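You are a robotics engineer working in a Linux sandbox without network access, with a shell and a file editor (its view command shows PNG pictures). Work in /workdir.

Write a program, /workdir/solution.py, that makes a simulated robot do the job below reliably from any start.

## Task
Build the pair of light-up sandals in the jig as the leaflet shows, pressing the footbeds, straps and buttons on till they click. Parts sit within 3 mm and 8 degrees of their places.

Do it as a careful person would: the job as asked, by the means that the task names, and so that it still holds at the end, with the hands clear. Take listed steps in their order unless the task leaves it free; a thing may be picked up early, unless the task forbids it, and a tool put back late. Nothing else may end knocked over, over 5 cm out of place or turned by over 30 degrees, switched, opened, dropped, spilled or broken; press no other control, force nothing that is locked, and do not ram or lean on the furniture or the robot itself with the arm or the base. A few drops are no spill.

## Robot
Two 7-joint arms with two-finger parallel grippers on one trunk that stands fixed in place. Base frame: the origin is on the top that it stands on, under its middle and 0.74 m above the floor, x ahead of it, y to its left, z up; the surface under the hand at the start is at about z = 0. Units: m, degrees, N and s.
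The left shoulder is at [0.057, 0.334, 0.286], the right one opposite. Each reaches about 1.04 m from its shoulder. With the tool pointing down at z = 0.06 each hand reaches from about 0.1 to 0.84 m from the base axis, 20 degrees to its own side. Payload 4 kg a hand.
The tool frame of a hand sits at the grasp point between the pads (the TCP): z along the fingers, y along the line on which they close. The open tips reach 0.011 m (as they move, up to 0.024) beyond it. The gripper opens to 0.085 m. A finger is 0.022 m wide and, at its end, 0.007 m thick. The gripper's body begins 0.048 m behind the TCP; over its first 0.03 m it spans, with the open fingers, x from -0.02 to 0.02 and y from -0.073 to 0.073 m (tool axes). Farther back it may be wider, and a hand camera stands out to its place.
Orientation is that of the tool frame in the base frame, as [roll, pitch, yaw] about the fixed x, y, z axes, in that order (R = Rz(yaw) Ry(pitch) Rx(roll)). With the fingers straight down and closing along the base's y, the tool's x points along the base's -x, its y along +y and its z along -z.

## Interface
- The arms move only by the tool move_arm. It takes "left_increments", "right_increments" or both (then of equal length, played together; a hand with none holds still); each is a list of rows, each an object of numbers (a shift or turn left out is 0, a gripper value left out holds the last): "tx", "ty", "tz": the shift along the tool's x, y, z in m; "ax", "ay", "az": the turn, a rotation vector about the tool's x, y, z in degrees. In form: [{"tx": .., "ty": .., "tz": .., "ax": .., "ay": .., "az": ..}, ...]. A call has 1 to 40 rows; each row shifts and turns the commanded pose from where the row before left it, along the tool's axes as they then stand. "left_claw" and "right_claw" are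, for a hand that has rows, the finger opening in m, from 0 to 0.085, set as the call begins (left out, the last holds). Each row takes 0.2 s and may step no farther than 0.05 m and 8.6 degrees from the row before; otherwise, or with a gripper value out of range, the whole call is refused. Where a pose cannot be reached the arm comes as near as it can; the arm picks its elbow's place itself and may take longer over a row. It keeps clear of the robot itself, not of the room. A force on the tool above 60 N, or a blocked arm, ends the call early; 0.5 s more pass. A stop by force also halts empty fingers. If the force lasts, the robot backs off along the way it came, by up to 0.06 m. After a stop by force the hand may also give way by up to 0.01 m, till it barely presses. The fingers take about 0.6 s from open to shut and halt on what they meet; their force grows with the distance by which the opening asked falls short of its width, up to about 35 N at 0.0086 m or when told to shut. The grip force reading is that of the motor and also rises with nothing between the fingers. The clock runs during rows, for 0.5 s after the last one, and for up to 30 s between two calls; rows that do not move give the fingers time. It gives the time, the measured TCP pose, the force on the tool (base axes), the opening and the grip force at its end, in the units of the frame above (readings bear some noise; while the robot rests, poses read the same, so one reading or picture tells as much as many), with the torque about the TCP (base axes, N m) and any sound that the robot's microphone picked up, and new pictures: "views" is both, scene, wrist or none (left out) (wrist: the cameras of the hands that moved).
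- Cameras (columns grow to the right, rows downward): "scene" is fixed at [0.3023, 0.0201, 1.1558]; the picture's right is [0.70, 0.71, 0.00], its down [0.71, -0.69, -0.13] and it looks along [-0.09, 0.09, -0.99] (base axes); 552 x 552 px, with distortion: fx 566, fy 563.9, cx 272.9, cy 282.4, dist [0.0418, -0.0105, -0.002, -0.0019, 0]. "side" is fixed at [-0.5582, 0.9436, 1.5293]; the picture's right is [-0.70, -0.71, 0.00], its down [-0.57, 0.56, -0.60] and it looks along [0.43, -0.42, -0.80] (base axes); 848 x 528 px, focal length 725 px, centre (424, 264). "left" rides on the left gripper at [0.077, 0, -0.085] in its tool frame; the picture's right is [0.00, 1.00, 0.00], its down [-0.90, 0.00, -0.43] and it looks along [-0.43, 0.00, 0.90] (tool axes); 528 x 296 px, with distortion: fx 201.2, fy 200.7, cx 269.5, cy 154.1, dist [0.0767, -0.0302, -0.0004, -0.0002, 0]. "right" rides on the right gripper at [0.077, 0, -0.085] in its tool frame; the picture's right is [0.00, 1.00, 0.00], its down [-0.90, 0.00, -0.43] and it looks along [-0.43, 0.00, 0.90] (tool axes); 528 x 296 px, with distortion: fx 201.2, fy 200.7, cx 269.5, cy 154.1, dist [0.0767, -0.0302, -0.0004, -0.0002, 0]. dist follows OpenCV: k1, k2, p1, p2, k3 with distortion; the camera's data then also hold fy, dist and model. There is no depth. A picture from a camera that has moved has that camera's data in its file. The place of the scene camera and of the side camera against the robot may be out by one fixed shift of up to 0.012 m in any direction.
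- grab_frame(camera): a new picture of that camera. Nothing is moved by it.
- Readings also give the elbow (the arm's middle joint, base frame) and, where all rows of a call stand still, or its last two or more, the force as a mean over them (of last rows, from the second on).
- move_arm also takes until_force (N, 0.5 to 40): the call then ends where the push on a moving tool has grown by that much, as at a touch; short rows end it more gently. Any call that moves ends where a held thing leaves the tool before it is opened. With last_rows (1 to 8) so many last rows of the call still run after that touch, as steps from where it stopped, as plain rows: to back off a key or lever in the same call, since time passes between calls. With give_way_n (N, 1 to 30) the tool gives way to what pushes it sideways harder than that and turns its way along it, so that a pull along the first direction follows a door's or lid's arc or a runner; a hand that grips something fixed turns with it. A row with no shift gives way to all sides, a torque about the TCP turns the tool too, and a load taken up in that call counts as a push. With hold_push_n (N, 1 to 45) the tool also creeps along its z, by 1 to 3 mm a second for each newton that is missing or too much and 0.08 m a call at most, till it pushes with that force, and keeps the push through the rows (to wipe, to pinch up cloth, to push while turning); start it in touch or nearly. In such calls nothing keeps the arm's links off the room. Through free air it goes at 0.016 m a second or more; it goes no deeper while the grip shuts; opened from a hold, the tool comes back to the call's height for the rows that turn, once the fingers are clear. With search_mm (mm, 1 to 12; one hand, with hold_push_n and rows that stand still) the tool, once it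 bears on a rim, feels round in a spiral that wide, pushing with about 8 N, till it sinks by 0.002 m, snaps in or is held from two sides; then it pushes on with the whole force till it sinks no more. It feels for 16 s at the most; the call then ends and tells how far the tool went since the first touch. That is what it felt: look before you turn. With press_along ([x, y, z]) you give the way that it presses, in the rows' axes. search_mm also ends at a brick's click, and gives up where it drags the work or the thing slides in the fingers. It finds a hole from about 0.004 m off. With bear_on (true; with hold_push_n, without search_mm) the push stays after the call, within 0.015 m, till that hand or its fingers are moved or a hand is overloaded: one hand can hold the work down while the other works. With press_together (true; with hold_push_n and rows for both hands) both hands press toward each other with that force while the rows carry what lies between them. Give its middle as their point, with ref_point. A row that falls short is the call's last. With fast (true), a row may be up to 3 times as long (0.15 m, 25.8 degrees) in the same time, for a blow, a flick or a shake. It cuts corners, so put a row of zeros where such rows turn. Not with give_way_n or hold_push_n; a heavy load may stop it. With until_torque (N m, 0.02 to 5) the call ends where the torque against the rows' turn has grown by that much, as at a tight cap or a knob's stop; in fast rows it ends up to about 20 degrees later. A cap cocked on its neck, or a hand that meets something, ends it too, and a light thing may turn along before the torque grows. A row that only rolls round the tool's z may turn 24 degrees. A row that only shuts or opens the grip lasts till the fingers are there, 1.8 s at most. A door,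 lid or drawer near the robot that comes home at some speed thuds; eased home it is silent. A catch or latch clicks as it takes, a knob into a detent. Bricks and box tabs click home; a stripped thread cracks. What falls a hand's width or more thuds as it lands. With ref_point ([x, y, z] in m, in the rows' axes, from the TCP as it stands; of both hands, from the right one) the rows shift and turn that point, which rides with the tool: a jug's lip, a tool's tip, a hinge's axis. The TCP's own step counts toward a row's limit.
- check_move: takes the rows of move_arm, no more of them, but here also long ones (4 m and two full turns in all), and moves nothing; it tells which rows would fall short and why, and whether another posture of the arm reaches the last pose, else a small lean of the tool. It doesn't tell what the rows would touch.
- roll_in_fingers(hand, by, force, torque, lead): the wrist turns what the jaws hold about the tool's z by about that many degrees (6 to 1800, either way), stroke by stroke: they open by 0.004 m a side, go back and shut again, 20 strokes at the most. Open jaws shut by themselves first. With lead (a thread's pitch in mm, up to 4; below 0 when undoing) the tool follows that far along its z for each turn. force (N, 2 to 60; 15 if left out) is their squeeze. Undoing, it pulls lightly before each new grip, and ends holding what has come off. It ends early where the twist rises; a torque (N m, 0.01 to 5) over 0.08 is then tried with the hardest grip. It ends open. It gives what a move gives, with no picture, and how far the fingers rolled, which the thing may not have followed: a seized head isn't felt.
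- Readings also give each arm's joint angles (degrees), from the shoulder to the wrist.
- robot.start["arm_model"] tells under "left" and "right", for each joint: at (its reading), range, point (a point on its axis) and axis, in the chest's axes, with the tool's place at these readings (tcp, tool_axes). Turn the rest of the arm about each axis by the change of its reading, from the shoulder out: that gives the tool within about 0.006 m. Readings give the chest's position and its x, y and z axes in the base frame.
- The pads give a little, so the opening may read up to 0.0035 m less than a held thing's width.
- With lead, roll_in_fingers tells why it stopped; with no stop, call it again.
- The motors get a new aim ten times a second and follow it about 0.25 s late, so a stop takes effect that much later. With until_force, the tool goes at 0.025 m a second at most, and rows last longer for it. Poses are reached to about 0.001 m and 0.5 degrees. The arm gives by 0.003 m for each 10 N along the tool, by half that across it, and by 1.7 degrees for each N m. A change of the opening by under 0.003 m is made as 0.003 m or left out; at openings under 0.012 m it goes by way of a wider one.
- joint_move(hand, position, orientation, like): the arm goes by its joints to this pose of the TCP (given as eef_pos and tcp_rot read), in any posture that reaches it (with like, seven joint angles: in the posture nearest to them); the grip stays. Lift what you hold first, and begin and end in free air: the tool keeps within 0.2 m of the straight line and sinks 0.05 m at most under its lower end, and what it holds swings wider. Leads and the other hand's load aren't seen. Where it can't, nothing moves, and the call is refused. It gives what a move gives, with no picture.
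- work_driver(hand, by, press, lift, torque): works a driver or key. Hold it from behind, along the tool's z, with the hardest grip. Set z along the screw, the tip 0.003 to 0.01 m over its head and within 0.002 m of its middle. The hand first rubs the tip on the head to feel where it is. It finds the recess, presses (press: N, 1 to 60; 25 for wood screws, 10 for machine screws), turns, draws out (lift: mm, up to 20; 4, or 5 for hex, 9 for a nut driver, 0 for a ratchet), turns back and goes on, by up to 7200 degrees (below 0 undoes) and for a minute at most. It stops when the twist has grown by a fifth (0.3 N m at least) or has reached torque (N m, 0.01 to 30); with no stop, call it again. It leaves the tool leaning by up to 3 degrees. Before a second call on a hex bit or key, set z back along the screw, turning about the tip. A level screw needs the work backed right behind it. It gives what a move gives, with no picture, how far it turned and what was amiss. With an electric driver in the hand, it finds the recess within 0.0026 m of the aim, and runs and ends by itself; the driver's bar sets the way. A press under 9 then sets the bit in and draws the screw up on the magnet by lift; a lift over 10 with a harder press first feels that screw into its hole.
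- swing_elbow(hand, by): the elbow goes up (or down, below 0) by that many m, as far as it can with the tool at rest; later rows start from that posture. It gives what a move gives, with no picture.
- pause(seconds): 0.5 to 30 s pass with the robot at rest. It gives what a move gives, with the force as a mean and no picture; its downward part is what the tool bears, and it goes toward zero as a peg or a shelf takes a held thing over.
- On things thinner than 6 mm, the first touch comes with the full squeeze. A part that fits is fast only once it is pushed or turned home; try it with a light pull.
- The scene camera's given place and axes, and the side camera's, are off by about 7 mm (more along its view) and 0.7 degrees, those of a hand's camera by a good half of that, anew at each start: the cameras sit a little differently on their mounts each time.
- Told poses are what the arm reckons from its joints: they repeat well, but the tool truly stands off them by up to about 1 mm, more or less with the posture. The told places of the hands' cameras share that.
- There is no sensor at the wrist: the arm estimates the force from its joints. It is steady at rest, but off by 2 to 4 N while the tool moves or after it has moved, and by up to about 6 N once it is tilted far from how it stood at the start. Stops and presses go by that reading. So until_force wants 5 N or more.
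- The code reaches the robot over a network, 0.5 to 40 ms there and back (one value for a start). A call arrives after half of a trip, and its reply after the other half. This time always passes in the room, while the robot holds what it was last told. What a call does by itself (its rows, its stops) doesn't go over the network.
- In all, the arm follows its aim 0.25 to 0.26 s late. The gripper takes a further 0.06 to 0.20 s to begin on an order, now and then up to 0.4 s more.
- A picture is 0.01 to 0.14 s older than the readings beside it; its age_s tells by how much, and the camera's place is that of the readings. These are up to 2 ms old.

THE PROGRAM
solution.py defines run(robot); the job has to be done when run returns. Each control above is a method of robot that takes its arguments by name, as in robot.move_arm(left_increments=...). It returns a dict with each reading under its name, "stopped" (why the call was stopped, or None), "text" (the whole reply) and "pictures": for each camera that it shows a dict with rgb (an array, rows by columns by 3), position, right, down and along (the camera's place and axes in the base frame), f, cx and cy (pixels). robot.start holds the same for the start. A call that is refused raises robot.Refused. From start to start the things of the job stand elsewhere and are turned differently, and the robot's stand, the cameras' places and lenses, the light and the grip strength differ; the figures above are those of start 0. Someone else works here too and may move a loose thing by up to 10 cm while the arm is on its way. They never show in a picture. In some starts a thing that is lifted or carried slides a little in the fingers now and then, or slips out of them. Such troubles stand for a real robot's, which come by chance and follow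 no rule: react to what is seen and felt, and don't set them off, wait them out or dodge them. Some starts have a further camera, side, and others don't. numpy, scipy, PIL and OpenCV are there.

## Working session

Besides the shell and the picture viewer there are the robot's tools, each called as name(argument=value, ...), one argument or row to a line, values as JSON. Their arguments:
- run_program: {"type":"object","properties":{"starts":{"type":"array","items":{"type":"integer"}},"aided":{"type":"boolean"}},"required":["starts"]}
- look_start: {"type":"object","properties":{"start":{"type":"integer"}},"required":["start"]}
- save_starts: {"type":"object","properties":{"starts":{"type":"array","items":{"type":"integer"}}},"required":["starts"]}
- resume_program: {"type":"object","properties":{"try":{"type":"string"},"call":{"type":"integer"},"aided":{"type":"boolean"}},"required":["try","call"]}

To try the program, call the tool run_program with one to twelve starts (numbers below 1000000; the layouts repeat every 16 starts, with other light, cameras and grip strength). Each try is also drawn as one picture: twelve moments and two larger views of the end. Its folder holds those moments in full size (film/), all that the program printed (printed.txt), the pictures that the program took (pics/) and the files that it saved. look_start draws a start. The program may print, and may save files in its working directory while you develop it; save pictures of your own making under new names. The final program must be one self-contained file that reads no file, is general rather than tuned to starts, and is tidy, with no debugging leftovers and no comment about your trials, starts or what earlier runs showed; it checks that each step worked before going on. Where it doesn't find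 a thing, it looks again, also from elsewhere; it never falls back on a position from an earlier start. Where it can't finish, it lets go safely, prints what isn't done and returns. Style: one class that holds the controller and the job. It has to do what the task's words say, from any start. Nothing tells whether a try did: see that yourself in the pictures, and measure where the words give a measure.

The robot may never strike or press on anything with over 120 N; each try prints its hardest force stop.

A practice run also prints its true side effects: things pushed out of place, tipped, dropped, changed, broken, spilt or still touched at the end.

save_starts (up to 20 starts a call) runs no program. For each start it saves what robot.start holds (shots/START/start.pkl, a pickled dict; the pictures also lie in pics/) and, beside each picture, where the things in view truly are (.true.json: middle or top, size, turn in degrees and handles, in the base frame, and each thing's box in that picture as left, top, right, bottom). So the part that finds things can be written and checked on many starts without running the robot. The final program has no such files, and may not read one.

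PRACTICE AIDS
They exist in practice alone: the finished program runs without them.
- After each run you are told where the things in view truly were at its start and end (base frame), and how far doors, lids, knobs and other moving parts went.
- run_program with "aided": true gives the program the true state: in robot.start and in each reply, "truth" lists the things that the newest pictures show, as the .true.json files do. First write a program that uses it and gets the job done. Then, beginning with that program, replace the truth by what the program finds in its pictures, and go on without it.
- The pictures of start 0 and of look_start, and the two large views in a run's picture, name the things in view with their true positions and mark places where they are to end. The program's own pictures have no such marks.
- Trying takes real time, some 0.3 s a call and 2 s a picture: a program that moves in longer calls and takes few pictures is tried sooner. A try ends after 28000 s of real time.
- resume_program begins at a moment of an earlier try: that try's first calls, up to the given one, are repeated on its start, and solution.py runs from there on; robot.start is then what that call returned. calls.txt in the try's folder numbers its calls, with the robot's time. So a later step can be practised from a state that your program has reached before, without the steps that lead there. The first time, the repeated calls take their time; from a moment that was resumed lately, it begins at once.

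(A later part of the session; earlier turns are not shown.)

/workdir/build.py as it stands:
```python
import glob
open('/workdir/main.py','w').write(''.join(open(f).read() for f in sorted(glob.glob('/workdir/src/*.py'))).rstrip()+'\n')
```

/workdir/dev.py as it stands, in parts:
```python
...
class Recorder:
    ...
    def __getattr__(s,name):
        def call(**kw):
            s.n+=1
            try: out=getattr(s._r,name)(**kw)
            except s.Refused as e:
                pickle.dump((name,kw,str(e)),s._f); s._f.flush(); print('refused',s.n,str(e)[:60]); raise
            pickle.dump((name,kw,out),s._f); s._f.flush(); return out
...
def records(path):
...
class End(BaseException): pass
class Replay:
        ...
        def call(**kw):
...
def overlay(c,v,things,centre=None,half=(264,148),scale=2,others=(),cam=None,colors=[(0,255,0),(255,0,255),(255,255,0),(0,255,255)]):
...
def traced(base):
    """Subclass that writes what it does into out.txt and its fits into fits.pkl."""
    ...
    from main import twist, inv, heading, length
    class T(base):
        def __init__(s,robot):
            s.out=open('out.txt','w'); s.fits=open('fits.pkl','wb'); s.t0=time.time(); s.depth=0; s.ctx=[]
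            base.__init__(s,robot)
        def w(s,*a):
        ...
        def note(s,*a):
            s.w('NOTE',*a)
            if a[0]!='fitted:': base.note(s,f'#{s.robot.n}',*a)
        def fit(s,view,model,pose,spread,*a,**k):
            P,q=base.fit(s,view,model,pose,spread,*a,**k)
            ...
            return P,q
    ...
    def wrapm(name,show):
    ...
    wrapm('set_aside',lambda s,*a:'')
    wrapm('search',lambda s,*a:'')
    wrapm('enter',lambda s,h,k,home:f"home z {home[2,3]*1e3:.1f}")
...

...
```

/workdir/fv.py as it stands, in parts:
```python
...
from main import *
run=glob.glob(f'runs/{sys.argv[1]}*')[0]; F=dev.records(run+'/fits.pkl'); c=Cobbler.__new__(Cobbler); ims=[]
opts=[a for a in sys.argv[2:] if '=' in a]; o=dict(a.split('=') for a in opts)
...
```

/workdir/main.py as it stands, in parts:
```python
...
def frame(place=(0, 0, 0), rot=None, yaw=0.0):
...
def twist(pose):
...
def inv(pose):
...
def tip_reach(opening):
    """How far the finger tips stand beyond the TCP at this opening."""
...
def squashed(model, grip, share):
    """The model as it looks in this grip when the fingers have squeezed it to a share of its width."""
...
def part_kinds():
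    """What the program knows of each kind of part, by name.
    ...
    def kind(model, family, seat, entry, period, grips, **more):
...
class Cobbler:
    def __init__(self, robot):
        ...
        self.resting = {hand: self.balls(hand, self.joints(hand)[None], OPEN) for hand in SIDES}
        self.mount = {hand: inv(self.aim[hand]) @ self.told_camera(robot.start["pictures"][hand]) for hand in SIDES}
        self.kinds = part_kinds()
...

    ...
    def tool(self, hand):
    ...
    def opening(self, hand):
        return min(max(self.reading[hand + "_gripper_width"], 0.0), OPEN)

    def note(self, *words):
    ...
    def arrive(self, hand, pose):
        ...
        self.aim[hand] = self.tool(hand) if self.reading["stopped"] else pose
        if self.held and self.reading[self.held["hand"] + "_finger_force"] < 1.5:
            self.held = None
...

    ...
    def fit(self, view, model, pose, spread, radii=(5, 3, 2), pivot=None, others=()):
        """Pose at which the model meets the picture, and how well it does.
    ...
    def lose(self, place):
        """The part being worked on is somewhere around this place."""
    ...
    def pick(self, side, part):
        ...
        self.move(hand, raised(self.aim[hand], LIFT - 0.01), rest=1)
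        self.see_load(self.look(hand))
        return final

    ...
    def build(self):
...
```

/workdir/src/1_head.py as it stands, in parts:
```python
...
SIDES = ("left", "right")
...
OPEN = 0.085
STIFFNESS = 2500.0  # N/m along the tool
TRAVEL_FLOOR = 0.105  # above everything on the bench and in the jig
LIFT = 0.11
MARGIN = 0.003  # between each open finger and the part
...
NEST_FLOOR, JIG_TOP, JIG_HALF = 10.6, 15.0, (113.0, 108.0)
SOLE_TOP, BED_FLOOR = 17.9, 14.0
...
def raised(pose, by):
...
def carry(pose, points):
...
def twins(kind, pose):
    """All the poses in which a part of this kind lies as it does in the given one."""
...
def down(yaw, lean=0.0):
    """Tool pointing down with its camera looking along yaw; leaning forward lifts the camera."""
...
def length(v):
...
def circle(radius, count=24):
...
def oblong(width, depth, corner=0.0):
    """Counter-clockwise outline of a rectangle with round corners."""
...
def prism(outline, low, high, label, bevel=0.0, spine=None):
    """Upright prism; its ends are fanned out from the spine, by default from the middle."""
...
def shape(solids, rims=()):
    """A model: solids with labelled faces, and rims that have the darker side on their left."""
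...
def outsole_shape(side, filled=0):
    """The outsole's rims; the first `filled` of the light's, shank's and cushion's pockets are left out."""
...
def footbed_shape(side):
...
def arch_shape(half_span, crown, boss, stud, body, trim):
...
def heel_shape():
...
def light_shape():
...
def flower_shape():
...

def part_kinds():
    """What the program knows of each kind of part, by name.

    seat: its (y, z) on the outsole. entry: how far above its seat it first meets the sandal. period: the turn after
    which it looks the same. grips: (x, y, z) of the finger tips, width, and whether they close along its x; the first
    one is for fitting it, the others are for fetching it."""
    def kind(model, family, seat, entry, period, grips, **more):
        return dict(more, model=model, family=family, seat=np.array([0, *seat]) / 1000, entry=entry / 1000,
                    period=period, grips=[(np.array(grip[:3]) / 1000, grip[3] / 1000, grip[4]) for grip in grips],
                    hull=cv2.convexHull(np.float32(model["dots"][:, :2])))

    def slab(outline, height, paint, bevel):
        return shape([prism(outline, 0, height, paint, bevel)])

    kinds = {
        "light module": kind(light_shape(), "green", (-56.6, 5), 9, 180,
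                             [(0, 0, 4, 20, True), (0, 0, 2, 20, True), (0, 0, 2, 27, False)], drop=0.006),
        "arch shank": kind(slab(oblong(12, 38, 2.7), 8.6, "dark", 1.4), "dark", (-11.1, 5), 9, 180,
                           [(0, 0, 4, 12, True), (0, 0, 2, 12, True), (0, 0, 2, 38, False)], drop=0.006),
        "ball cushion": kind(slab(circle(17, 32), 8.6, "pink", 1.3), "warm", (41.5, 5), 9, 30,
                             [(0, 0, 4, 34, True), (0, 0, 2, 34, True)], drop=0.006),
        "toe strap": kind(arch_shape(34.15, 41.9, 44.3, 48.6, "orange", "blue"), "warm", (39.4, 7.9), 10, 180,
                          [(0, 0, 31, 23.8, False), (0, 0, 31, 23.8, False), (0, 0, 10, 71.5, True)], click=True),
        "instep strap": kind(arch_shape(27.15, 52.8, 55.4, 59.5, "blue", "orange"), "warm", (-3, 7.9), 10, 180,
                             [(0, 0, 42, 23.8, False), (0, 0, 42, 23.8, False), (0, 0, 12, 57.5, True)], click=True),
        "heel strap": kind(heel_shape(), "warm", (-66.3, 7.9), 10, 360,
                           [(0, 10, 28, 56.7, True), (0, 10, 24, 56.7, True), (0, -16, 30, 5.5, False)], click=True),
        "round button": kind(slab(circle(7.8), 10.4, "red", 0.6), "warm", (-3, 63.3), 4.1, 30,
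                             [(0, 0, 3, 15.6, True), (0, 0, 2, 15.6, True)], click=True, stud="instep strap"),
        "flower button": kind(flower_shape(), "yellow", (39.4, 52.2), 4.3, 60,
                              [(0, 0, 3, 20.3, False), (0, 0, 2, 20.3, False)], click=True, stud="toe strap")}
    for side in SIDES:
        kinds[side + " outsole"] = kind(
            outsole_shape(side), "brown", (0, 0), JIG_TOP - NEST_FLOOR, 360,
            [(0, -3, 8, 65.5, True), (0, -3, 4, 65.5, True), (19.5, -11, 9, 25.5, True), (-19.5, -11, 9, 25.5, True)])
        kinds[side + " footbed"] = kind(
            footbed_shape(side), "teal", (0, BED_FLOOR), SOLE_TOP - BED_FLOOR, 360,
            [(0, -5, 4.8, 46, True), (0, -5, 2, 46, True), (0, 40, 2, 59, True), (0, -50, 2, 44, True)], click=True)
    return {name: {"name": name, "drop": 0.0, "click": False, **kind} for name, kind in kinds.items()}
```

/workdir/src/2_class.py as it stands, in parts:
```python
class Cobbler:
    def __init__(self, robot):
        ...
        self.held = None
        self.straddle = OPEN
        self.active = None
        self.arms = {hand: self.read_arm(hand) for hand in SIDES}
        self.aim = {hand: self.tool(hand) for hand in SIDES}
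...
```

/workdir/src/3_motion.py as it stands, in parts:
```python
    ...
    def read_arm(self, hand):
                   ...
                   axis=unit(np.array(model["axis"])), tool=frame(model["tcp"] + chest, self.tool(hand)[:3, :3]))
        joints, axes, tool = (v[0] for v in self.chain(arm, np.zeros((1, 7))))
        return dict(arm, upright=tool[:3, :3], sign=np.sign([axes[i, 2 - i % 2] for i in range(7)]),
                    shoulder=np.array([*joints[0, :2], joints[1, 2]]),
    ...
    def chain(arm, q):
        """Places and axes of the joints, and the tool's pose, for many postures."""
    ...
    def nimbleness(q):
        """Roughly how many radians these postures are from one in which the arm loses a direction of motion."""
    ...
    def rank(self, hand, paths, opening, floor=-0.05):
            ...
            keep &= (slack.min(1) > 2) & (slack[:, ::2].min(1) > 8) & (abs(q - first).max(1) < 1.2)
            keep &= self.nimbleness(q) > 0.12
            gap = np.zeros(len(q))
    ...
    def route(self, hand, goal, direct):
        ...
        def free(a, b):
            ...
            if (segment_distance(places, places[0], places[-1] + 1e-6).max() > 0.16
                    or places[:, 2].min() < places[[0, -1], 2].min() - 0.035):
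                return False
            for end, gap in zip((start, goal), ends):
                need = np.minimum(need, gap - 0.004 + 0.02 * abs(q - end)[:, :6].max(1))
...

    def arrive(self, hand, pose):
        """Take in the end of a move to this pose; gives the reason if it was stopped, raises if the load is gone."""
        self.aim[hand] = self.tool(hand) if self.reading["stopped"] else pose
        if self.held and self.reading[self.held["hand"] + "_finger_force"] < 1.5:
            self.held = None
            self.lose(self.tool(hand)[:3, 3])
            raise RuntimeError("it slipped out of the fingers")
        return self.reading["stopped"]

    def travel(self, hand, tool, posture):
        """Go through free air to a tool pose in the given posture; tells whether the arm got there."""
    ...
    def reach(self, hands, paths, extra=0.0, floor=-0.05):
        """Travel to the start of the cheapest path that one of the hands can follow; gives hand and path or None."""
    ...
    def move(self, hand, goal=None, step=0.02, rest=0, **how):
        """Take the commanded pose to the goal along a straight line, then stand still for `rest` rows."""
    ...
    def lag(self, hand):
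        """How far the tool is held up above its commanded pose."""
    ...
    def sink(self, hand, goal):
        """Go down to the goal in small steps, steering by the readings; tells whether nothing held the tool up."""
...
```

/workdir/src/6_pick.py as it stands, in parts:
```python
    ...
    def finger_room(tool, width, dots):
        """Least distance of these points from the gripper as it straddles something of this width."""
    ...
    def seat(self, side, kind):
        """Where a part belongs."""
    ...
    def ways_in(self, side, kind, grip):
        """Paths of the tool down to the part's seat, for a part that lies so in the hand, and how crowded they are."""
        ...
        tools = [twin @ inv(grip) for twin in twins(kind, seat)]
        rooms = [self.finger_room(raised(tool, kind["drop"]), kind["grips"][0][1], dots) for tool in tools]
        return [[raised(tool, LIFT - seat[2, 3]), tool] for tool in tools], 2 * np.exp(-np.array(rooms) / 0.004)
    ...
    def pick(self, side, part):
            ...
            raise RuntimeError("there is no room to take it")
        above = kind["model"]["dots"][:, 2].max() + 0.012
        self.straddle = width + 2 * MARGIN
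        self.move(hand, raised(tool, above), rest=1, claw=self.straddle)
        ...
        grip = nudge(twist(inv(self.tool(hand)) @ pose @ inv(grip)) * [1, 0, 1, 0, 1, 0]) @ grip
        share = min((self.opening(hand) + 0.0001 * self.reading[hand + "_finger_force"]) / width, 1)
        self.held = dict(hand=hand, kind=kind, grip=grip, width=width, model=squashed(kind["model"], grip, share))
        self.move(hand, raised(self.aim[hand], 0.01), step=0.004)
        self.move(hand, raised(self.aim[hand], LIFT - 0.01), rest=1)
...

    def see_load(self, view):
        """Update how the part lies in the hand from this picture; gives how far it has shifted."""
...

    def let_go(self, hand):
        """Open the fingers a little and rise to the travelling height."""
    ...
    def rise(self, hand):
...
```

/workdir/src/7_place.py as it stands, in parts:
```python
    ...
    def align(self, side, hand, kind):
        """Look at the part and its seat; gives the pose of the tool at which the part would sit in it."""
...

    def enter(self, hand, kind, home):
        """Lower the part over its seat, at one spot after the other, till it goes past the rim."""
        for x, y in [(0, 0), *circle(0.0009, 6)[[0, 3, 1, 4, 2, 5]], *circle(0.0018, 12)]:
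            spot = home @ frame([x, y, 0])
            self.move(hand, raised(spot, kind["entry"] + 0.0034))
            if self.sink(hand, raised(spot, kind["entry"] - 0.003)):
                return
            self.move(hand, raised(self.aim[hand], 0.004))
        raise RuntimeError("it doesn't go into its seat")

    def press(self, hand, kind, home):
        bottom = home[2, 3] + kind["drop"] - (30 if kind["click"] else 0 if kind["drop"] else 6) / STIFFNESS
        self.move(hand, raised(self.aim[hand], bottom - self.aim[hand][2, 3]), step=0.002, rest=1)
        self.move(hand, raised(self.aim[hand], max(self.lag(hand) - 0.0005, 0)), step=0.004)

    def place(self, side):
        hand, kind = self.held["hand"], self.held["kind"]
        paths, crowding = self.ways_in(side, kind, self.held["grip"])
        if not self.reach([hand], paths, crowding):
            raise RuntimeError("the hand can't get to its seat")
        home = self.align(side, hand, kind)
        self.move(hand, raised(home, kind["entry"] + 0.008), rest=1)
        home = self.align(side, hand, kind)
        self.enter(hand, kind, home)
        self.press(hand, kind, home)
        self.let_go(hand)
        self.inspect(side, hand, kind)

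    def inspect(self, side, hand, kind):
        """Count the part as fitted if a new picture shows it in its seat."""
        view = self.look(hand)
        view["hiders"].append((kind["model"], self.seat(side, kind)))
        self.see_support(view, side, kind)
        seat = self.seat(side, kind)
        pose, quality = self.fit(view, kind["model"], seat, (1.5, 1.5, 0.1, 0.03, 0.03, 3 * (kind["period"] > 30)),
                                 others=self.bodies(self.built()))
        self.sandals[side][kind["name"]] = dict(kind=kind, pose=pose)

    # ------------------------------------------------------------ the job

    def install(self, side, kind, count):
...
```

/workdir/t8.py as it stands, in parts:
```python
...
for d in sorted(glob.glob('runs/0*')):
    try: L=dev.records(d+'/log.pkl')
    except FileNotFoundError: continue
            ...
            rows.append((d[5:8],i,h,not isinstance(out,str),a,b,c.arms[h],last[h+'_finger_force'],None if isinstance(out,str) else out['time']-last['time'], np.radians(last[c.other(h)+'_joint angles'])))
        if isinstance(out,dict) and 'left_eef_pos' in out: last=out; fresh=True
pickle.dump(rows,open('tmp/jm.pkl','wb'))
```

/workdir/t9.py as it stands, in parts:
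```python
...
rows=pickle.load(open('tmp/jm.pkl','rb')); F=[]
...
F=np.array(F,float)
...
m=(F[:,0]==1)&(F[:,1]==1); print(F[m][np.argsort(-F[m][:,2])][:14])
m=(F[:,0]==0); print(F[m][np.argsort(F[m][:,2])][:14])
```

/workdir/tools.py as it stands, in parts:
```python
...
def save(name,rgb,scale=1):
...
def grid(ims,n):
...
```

```bash
cd /workdir; cat >> t9.py <<'EOF'
print('lowest nimble ok'); m=np.flatnonzero(F[:,0]==1)
for k in m[np.argsort(F[m,8])][:16]: print(F[k],np.degrees(rows[k][4]).round(),np.degrees(rows[k][5]).round(),rows[k][8])
print('highest nimble refused'); m=np.flatnonzero(F[:,0]==0)
for k in m[np.argsort(-F[m,8])][:10]: print(F[k],np.degrees(rows[k][4]).round(),np.degrees(rows[k][5]).round())
print('held ok'); 
for k in np.flatnonzero((F[:,0]==1)&(F[:,1]==1)&(F[:,2]>10)): print(F[k,-2:],np.degrees(rows[k][4]).round(),np.degrees(rows[k][5]).round(),round(rows[k][8],1))
EOF
python3 t9.py | tail -42 | sed 's/  */ /g'
```

```text
 [ 0. 1. 14.46 13.08 8.03 7.4 6.08 15.59 0.16 15. 341. ]
 [ 0. 1. 14.69 14.3 7.25 5.12 18.4 29.7 0.13 15. 663. ]
 [ 0. 1. 14.81 8.44 14.81 16.16 18.4 11.25 0.12 15. 667. ]
 [ 0. 1. 14.95 14.95 7.59 2.98 18.4 29.77 0.12 15. 675. ]]
lowest nimble ok
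[ 1. 0. 15.12 15.12 8.29 4.65 0.14 14.99 0.05 7. 27. ] [ 95. 13. 124. 120. -11. 67. -146.] [ 88. -4. 62. 125. -6. 69. -143.] 3.700000000000003
[ 1. 0. 13.33 13.33 6.99 3.78 0.19 13.16 0.11 7. 34. ] [ -95. 14. -115. 84. 13. 101. 163.] [-81. -1. -57. 106. 7. 85. 160.] 3.3999999999999915
[ 1. 1. 14.1 14.1 6.99 3.02 18.4 32.18 0.12 15. 676. ] [ 93. -14. 93. 117. 19. 45. -111.] [ 71. 7. 55. 96. 6. 49. -115.] 9.699999999999932
[ 1. 0. 15.58 15.58 8.44 3.61 0.1 15.51 0.14 7. 19. ] [127. 7. 97. 140. -11. 42. 69.] [114. 15. 49. 117. 3. 46. 99.] 3.5
[ 1. 0. 43.02 43.02 24.7 12.64 36.15 27.54 0.15 14. 212. ] [147. -30. 143. 132. -40. 30. -54.] [ 88. -5. 71. 125. -20. 36. -42.] 4.100000000000023
[ 1. 0. 5.6 5.6 3.11 1.92 5.6 0.01 0.15 7. 13. ] [ 70. 8. 70. 108. -3. 71. -147.] [ 103. 9. 143. 86. -6. 101. -166.] 3.6000000000000014
[ 1. 0. 0.1 0.05 0.07 0.07 0.06 0.01 0.15 7. 17. ] [ 117. 9. 82. 138. -13. 42. -115.] [126. 9. 97. 140. -13. 42. 72.] 10.0
[ 1. 0. 27.61 27.61 16.12 9.33 27.61 0. 0.16 14. 213. ] [ 85. -4. 69. 125. -22. 36. -40.] [ 30. 20. -0. 118. 0. 42. -30.] 3.6999999999999886
[ 1. 0. 0.41 0.22 0.29 0.33 0.21 0.01 0.16 7. 15. ] [107. 7. 75. 137. -10. 42. 155.] [ 117. 9. 83. 137. -14. 42. -114.] 14.299999999999997
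[ 1. 0. 0.51 0.32 0.5 0.54 0.31 0.01 0.17 7. 13. ] [ 118. 12. 136. 87. -8. 102. -163.] [112. 9. 82. 137. -14. 42. 160.] 16.6
[ 1. 0. 14.94 14.94 7.4 1.11 14.94 0.01 0.17 7. 21. ] [ 64. 13. 123. 123. -3. 77. -147.] [ 46. 9. 76. 112. -9. 66. -146.] 2.8999999999999915
[ 1. 0. 15.06 15.06 7.53 1.07 15.06 0. 0.17 7. 23. ] [ 62. 12. 122. 123. -3. 77. -147.] [ 46. 9. 76. 112. -10. 66. -146.] 2.8999999999999915
[ 1. 0. 9.47 9.47 6.59 4.63 0.1 9.39 0.18 7. 23. ] [ 46. 9. 76. 112. -9. 66. -147.] [ 51. -6. 38. 121. -5. 68. -86.] 3.9000000000000057
[1. 0. 6.34 6.34 5.69 5.62 0.06 6.35 0.18 7. 5. ] [ 94. 11. 137. 87. -8. 101. -163.] [ 64. 10. 68. 108. -4. 71. -9.] 8.399999999999999
[ 1. 0. 9.27 9.27 6.47 4.55 0.13 9.24 0.18 7. 25. ] [ 45. 9. 75. 112. -9. 66. -147.] [ 50. -6. 37. 121. -4. 68. -86.] 4.0
[ 1. 0. 8.46 8.46 5.55 3.72 8.46 0.01 0.18 14. 191. ] [ 90. 11. 68. 108. -2. 69. -113.] [ 128. 9. 143. 86. -6. 101. -166.] 3.7000000000000455
highest nimble refused
[ 0. 0. 18.25 18.25 9.66 3.58 9.48 20.01 0.66 7. 20. ] [ 62. 31. -2. 84. -10. 63. -33.] [ 72. 52. 0. 40. -20. 84. -101.]
[ 0. 1. 14.46 13.08 8.03 7.4 6.08 15.59 0.16 15. 341. ] [ 98. -20. 114. 123. 22. 46. -125.] [ 62. 5. 37. 119. 8. 44. -123.]
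[ 0. 1. 13.94 9.13 13.78 13.44 0.04 9.11 0.15 15. 1121. ] [110. -17. 128. 126. 20. 45. 147.] [ 74. 5. 18. 127. 4. 41. -42.]
[ 0. 1. 14.17 5.89 14.17 15.96 6.08 0.24 0.15 15. 340. ] [ 98. -20. 114. 123. 22. 46. -125.] [ 43. 20. 0. 118. -0. 42. -133.]
[ 0. 1. 15.63 5.92 15.63 16.67 6.08 0.25 0.15 15. 342. ] [ 98. -20. 114. 123. 22. 46. -125.] [ 43. 20. -0. 118. -0. 42. -102.]
[ 0. 1. 17.34 5.93 17.34 17.49 6.08 0.28 0.15 15. 345. ] [ 98. -20. 114. 123. 22. 46. -125.] [ 43. 21. 0. 117. -0. 42. -72.]
[ 0. 1. 19.67 17.73 14.04 11.58 13.69 19.32 0.15 15. 354. ] [ 94. -16. 110. 119. 23. 44. -119.] [ 49. 11. 17. 113. 3. 38. -55.]
[ 0. 1. 15.93 14.79 14.49 12.64 6.08 10.55 0.14 15. 343. ] [ 98. -20. 114. 123. 22. 46. -125.] [ 54. 14. 24. 121. 7. 45. -104.]
[ 0. 1. 18.05 16.51 12.78 10.73 6.08 14.87 0.13 15. 347. ] [ 98. -20. 114. 123. 22. 46. -125.] [ 61. 10. 38. 116. 4. 44. -81.]
[ 0. 1. 16.58 16.58 11.47 8.16 13.69 17.21 0.13 15. 353. ] [ 94. -16. 110. 119. 23. 44. -119.] [ 59. 6. 40. 116. 9. 45. -80.]
held ok
[ 14. 153.] [-29. 22. 0. 135. 10. 58. 7.] [ -4. -3. -5. 137. -11. 49. -24.] 6.3
[ 14. 154.] [ -8. -3. -9. 137. -11. 49. -24.] [-13. 25. -0. 129. -51. 48. -35.] 3.0
[ 14. 256.] [74. 63. -2. 35. -7. 66. 30.] [73. 43. -3. 74. 5. 36. 34.] 6.7
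[ 14. 257.] [74. 43. -1. 74. 4. 36. 35.] [ 73. 23. -3. 113. 18. 5. 37.] 2.4
[ 14. 258.] [ 73. 23. -3. 113. 13. 6. 41.] [61. 33. 0. 92. 1. 49. 22.] 3.0
[ 14. 259.] [60. 33. -1. 92. 2. 50. 21.] [ 48. 43. 4. 70. -15. 94. 6.] 2.9
[ 14. 260.] [ 47. 44. 2. 70. -14. 93. 5.] [ 15. 28. 0. 108. -19. 55. 132.] 7.0
[ 15. 676.] [ 93. -14. 93. 117. 19. 45. -111.] [ 71. 7. 55. 96. 6. 49. -115.] 9.7
[ 15. 677.] [ 70. 6. 53. 96. 6. 50. -116.] [ 59. 47. -0. 67. -0. 66. -118.] 3.0
```

```bash
cd /workdir; cat > rl.py <<'EOF'
"""rl.py run kind call.. [s=] : redo see_load on recorded views with the current models"""
import sys,glob,pickle,cv2,numpy as np,dev,tools
from main import *
run=glob.glob(f'runs/{sys.argv[1]}*')[0]; F=dev.records(run+'/fits.pkl'); L=dev.records(run+'/log.pkl'); c=Cobbler.__new__(Cobbler); ims=[]
K=part_kinds(); o=dict(a.split('=') for a in sys.argv[2:] if '=' in a); kind=None
for a in sys.argv[2:]:
    if '=' in a: continue
    if not a.isdigit(): kind=[k for n,k in K.items() if n.replace(' ','_').startswith(a)][0]; continue
    n=int(a); f=[f for f in F if f['n']==n and f['who']=='see_load'][0]; cam=L[n][1]['camera']
    r=[x[2] for x in L[:n] if isinstance(x[2],dict) and 'left_eef_pos' in x[2]][-1]
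    v=dict(f['view'],rgb=L[n][2]['pictures'][cam]['rgb'].astype(np.float32)); tool=v['tool']; w=kind['grips'][0][1]
    share=min((r[cam+'_gripper_width']+0.00004*r[cam+'_finger_force'])/w,1); grip=inv(tool)@f['before']
    m=squashed(kind['model'],grip,share); v['hiders']=v['hiders'][:1]
    P,q=c.fit(v,m,f['before'],(0.7,0.7,0.1,0.3,0.5,1),(4,3,2),tool@frame(tip_reach(w)*Z))
    d=twist(inv(f['before'])@P); g=inv(tool)@P
    print(n,kind['name'],'share %.2f q %.2f'%(share,q),d[:3]*1e3,np.degrees(d[3:]),'grip',g[:3,3]*1e3,'tilt',np.degrees(g[:2,2]))
    sc=float(o.get('s',3)); im=dev.overlay(c,v,[] if 'raw' in o else [(m,P)],centre=P[:3,3]+[0,0,m['dots'][:,2].mean()],half=(396/sc,222/sc),scale=sc,others=v['hiders'])
    ims.append(im[:444,:792])
tools.save('a',tools.grid(ims,min(2,len(ims))))
EOF
python3 rl.py 015 toe 848 850 898 instep 1011 1013 1068
```

```text
848 toe strap share 0.68 q 0.41 [-0.38  0.31  0.05] [-0.21 -0.18  0.39] grip [-0.57 -0.32 55.19] tilt [-0.14  0.07]
850 toe strap share 0.99 q 0.63 [0.21 0.48 0.08] [-0.21 -0.24  0.79] grip [-0.84  0.06 55.17] tilt [-0.09 -0.16]
898 toe strap share 0.99 q 0.80 [0.17 0.71 0.05] [-0.06 -0.12  0.59] grip [-0.35  0.47 55.09] tilt [ 0.23 -0.66]
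1011 instep strap share 0.70 q 0.66 [-1.77 -0.14 -0.01] [ 0.07 -0.21 -0.23] grip [-0.5  -0.03 65.63] tilt [-0.    0.05]
1013 instep strap share 0.99 q 0.75 [-1.4   0.53  0.03] [ 0.02 -0.45  1.58] grip [-1.02 -0.03 65.62] tilt [-0.05  0.01]
1068 instep strap share 0.97 q 0.69 [ 0.34 -0.54  0.04] [-0.01  0.77  1.54] grip [-0.83 -0.02 65.75] tilt [ 0.08 -0.02]
```

View /workdir/tmp/a.png

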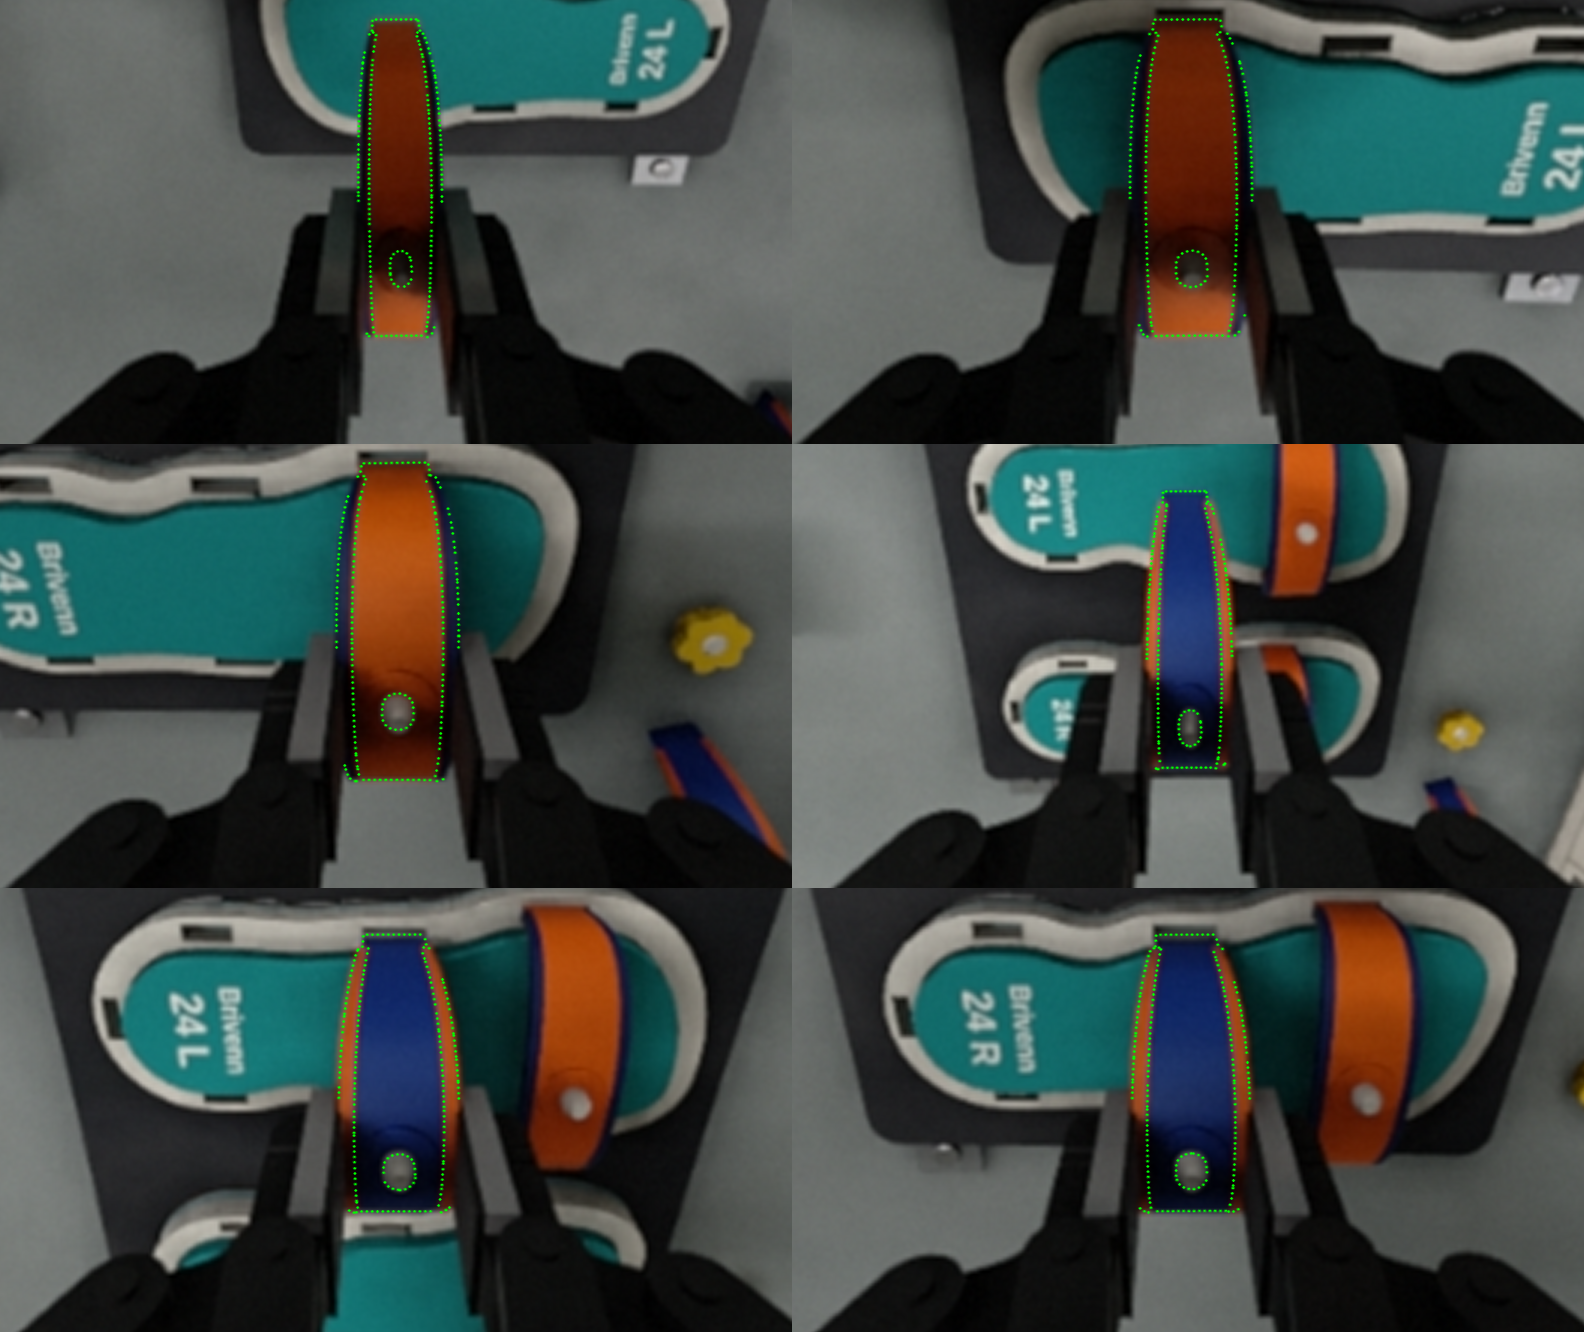

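```bash
cd /workdir
cat > ed.py <<'EOF'
"""rep(file, old, new): exact single replacement"""
def rep(f,a,b):
    p='/workdir/src/'+f; s=open(p).read(); assert s.count(a)==1,(f,s.count(a),a[:60]); open(p,'w').write(s.replace(a,b))
def between(f,a,b,new):
    p='/workdir/src/'+f; s=open(p).read(); i=s.index(a); j=s.index(b,i) if b else len(s); open(p,'w').write(s[:i]+new+s[j:])
EOF
cat > tmp/e.py <<'EOF'
from ed import *
rep('3_motion.py','''        joints, axes, tool = (v[0] for v in self.chain(arm, np.zeros((1, 7))))
''','''        arm["range"][2] = -1.4, 1.4  # beyond this the shoulder passes its singular posture
        joints, axes, tool = (v[0] for v in self.chain(arm, np.zeros((1, 7))))
''')
rep('3_motion.py','keep &= self.nimbleness(q) > 0.12','keep &= self.nimbleness(q) > 0.14')
rep('3_motion.py','''                    or places[:, 2].min() < places[[0, -1], 2].min() - 0.035):
''','''                    or places[:, 2].min() < places[[0, -1], 2].min() - 0.035
                    or self.nimbleness(q).min() < min(0.22, self.nimbleness(q[[0, -1]]).min() - 0.01)):
''')
between('3_motion.py','    def arrive(','    def travel(','''    def arrive(self, hand, pose):
        """Take in the end of a move to this pose; gives the reason if it was stopped, raises if the load is gone."""
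        self.aim[hand] = self.tool(hand) if self.reading["stopped"] else pose
        self.clicked |= any(sound in str(self.reading.get("heard")) for sound in ("snap", "click"))
        if self.held:
            self.feel_load()
        return self.reading["stopped"]

''')
rep('2_class.py','        self.straddle = OPEN\n','        self.straddle = OPEN\n        self.clicked = False\n')
rep('6_pick.py','''        above = kind["model"]["dots"][:, 2].max() + 0.012
''','''        above = carry(part["pose"], kind["model"]["dots"])[:, 2].max() - carry(tool, tip_reach(width) * Z)[2] + 0.016
''')
between('6_pick.py','        share = min((self.opening(hand) + 0.0001','        self.move(hand, raised(self.aim[hand], 0.01), step','''        self.held = dict(hand=hand, kind=kind, grip=grip, width=width, gap=self.opening(hand))
''')
between('6_pick.py','    def see_load(','    def let_go(','''    def feel_load(self):
        """Follow the held part as it squashes or springs back between the fingers; raises if it is gone."""
        held, hand = self.held, self.held["hand"]
        force, gap = self.reading[hand + "_finger_force"], self.opening(hand)
        if force < 1.5:
            self.held = None
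            self.lose(self.tool(hand)[:3, 3])
            raise RuntimeError("it slipped out of the fingers")
        grip = raised(held["grip"], tip_reach(gap) - tip_reach(held["gap"]))
        share = min((gap + force / PAD_STIFFNESS) / held["width"], 1)
        held.update(grip=grip, gap=gap, model=squashed(held["kind"]["model"], grip, share))

    def see_load(self, view):
        """Update how the part lies in the hand from this picture; gives how far it has shifted."""
        held, tool = self.held, view["tool"]
        dots, before = held["model"]["dots"], tool @ held["grip"]
        spread = ((0.7, 0.5, 0.1, 0.2, 0.4, 1) if held["kind"]["period"] == 360 else
                  (0.7, 0.03, 0.05, 0.03, 0.2, 0.4 if np.ptp(dots) > 0.045 else 0.03))
        pose, quality = self.fit(view, held["model"], before, spread, (4, 3, 2), tool @ frame(tip_reach(held["gap"]) * Z))
        if quality < 0.3:
            return 0.0
        held["grip"], view["hiders"][1] = inv(tool) @ pose, (held["model"], pose)
        return length(carry(pose, dots) - carry(before, dots)).max()

''')
rep('1_head.py','STIFFNESS = 2500.0  # N/m along the tool\n','STIFFNESS = 2500.0  # N/m along the tool\nPAD_STIFFNESS = 25000.0\n')
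between('7_place.py','    def enter(','    def inspect(','''    def enter(self, hand, kind, home):
        """Lower the part over its seat, at one spot after the other, till it goes past the rim."""
        for x, y in [(0, 0), *circle(0.0009, 6)[[0, 3, 1, 4, 2, 5]], *circle(0.0018, 12)]:
            spot = home @ frame([x, y, 0])
            self.move(hand, raised(spot, kind["entry"] + 0.0034))
            if self.sink(hand, raised(spot, kind["inside"])):
                return
            self.move(hand, raised(self.aim[hand], 0.004))
        raise RuntimeError("it doesn't go into its seat")

    def push(self, hand, force):
        """Push straight down till a click is heard or the force is reached, then ease off."""
        for _ in range(round(force / STIFFNESS / 0.002) + 3):
            if self.clicked or self.lag(hand) * STIFFNESS > force:
                break
            self.move(hand, raised(self.aim[hand], -0.002))
        self.move(hand, raised(self.aim[hand], max(self.lag(hand) - 0.0005, 0)), step=0.004)

    def press_from_above(self, hand, kind, seat):
        """Press the part home with the finger tips."""
        y, top, opening = np.array(kind["top"]) / 1000
        tool = min((pose @ frame([0, y, top + tip_reach(opening)], down(90 * kind["grips"][0][2]))
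                    for pose in (seat, seat @ frame([0, 2 * y, 0], yaw=180), *twins(kind, seat))),
                   key=lambda tool: length(twist(inv(self.aim[hand]) @ tool)[3:]))
        self.move(hand, claw=opening, rest=3)
        self.move(hand, raised(tool, 0.012))
        self.move(hand, raised(tool, 0.002), step=0.003)
        self.push(hand, 38)
        self.rise(hand)

    def place(self, side):
        hand, kind = self.held["hand"], self.held["kind"]
        paths, crowding = self.ways_in(side, kind, self.held["grip"])
        if not self.reach([hand], paths, crowding):
            raise RuntimeError("the hand can't get to its seat")
        home = self.align(side, hand, kind)
        self.move(hand, raised(home, kind["entry"] + 0.008), rest=4)
        home = self.align(side, hand, kind)
        self.clicked = False
        self.enter(hand, kind, home)
        if kind["force"]:
            self.push(hand, kind["force"])
        self.let_go(hand)
        if "top" in kind and not self.clicked:
            self.press_from_above(hand, kind, self.seat(side, kind))
        self.inspect(side, hand, kind)

''')
rep('7_place.py','''        self.sandals[side][kind["name"]] = dict(kind=kind, pose=pose)''','''        self.sandals[side][kind["name"]] = dict(kind=kind, pose=seat if self.sandals[side] else pose)''')
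rep('6_pick.py','''        rooms = [self.finger_room(raised(tool, kind["drop"]), kind["grips"][0][1], dots) for tool in tools]''',
'''        lowest = 0 if kind["force"] else kind["inside"]
        rooms = [self.finger_room(raised(tool, lowest), kind["grips"][0][1], dots) for tool in tools]''')
between('1_head.py','def part_kinds','\n\nclass' if False else None,'''def part_kinds():
    """What the program knows of each kind of part, by name.

    seat: its (y, z) on the outsole. entry, inside: how far above its seat it first meets the sandal, and is surely
    past the rim. period: the turn after which it looks the same. grips: (x, y, z) of the finger tips, width, and
    whether they close along its x; the first is for fitting it, the others for fetching it. force: how hard it is
    pushed home in the grip. top: for a part that clicks, (y, z) and opening of the finger tips to press on it."""
    def kind(model, family, seat, heights, period, grips, force=0, **more):
        return dict(more, model=model, family=family, seat=np.array([0, *seat]) / 1000, entry=heights[0] / 1000,
                    inside=heights[1] / 1000, period=period, force=force,
                    grips=[(np.array(grip[:3]) / 1000, grip[3] / 1000, grip[4]) for grip in grips],
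                    hull=cv2.convexHull(np.float32(model["dots"][:, :2])))

    def slab(outline, height, paint, bevel):
        return shape([prism(outline, 0, height, paint, bevel)])

    kinds = {
        "light module": kind(light_shape(), "green", (-56.6, 5), (9, 6), 180,
                             [(0, 0, 4, 20, True), (0, 0, 2, 20, True), (0, 0, 2, 27, False)]),
        "arch shank": kind(slab(oblong(12, 38, 2.7), 8.6, "dark", 1.4), "dark", (-11.1, 5), (9, 6), 180,
                           [(0, 0, 4, 12, True), (0, 0, 2, 12, True), (0, 0, 2, 38, False)]),
        "ball cushion": kind(slab(circle(17, 32), 8.6, "pink", 1.3), "warm", (41.5, 5), (9, 6), 30,
                             [(0, 0, 4, 34, True), (0, 0, 2, 34, True)]),
        "toe strap": kind(arch_shape(34.15, 41.9, 44.3, 48.6, "orange", "blue"), "warm", (39.4, 7.9), (10, 3), 180,
                          [(0, 0, 31, 23.8, False), (0, 0, 31, 23.8, False), (0, 0, 10, 71.5, True)],
                          26, top=(0, 48.6, 0)),
        "instep strap": kind(arch_shape(27.15, 52.8, 55.4, 59.5, "blue", "orange"), "warm", (-3, 7.9), (10, 3), 180,
                             [(0, 0, 42, 23.8, False), (0, 0, 42, 23.8, False), (0, 0, 12, 57.5, True)],
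                             26, top=(0, 59.5, 0)),
        "heel strap": kind(heel_shape(), "warm", (-66.3, 7.9), (10, 3), 360,
                           [(0, 10, 28, 56.7, True), (0, 10, 24, 56.7, True), (0, -16, 30, 5.5, False)],
                           26, top=(4, 47.7, 45)),
        "round button": kind(slab(circle(7.8), 10.4, "red", 0.6), "warm", (-3, 63.3), (4.1, 1.1), 30,
                             [(0, 0, 3, 15.6, True), (0, 0, 2, 15.6, True)], 26, top=(0, 10.4, 0), stud="instep strap"),
        "flower button": kind(flower_shape(), "yellow", (39.4, 52.2), (4.3, 1.3), 60,
                              [(0, 0, 3, 20.3, False), (0, 0, 2, 20.3, False)], 26, top=(0, 10, 0), stud="toe strap")}
    for side in SIDES:
        kinds[side + " outsole"] = kind(
            outsole_shape(side), "brown", (0, 0), (JIG_TOP - NEST_FLOOR, 1.4), 360,
            [(0, -3, 8, 65.5, True), (0, -3, 4, 65.5, True), (19.5, -11, 9, 25.5, True), (-19.5, -11, 9, 25.5, True)], 4)
        kinds[side + " footbed"] = kind(
            footbed_shape(side), "teal", (0, BED_FLOOR), (SOLE_TOP - BED_FLOOR, 0.9), 360,
            [(0, -5, 4.8, 47, True), (0, -5, 2, 47, True), (0, 40, 2, 59, True), (0, -50, 2, 44, True)],
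            26, top=(-5, 9.65, 0))
    return {name: dict(kind, name=name) for name, kind in kinds.items()}


''')
EOF
PYTHONPATH=. python3 tmp/e.py && python3 build.py && cat t6.py | head -50
```

```text
import sys,glob,numpy as np,dev,tools
from main import *
run=glob.glob(f'runs/{sys.argv[1]}*')[0]; F=dev.records(run+'/fits.pkl'); L=dev.records(run+'/log.pkl'); c=Cobbler.__new__(Cobbler); ims=[]
for f in F:
    if f['who']!='see_load' or (len(sys.argv)>2 and str(f['n']) not in sys.argv[2:]): continue
    n=f['n']; h=f['view']['name']; v=dict(f['view'],rgb=L[n][2]['pictures'][h]['rgb'].astype(np.float32))
    r=[l[2] for l in L[:n] if 'left_eef_pos' in l[2]][-1]; w=r[h+'_gripper_width']
    P=f['before']; s0=w/0.0655
    def pose(d): return P@nudge(d[:6])@np.diag([s0+d[6],1+d[7],1+d[8],1])
    d,q=c.adjust(lambda d:[(v,v['camera'],f['model'],pose(d),v['hiders'][:1])],np.array([.002,.002,.0003,.01,.01,.05,.05,.03,.1]),(6,4,3,2,2))
    print(n,w,r[h+'_finger_force'],'q%.2f'%q,d[:3]*1e3,np.degrees(d[3:6]),'scale',np.round([s0+d[6],1+d[7],1+d[8]],3).tolist(),'w/scale',round(w/(s0+d[6])*1e3,1))
    ims.append(dev.overlay(c,v,[(f['model'],pose(d))],scale=1.5,others=v['hiders'][:1]))
tools.save('a',tools.grid(ims[:2],2))
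```

```bash
cd /workdir; cat > tmp/e.py <<'EOF'
from ed import *
between('7_place.py','        tool = min((pose @ frame([0, y, top','        self.move(hand, claw=opening','''        tool = frame(carry(seat, np.array([0, y, top + tip_reach(opening)])), self.aim[hand][:3, :3])
''')
EOF
PYTHONPATH=. python3 tmp/e.py && python3 build.py
python3 - <<'EOF'
s=open('/workdir/dev.py').read()
s=s.replace("print('refused',s.n,str(e)[:60]); raise","s.refusals=s.__dict__.get('refusals',0)+1; raise")
s=s.replace("""            if a[0]!='fitted:': base.note(s,f'#{s.robot.n}',*a)
""","""            base.note(s,f'#{s.robot.n}',*[str(x)[:130] for x in a]); s.notes=getattr(s,'notes',0)+1
            if s.notes>s.patience: raise End()
""")
s=s.replace("    class T(base):\n","    class T(base):\n        patience=10\n")
s=s.replace("    wrapm('search',","    wrapm('press_from_above',lambda s,*a:'')\n    wrapm('search',")
s+='''
def go(c):
    import time
    t=time.time()
    try: c.build()
    except End: print('gave up')
    print('refusals',c.robot.__dict__.get('refusals',0),'real %.0f'%(time.time()-t))
'''
open('/workdir/dev.py','w').write(s)
EOF
cat > solution.py <<'EOF'
import sys; sys.path.insert(0,'/workdir')
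from main import *
import dev
def run(robot):
    dev.go(dev.traced(Cobbler)(dev.Recorder(robot)))
EOF
```

```text
(no output)
```

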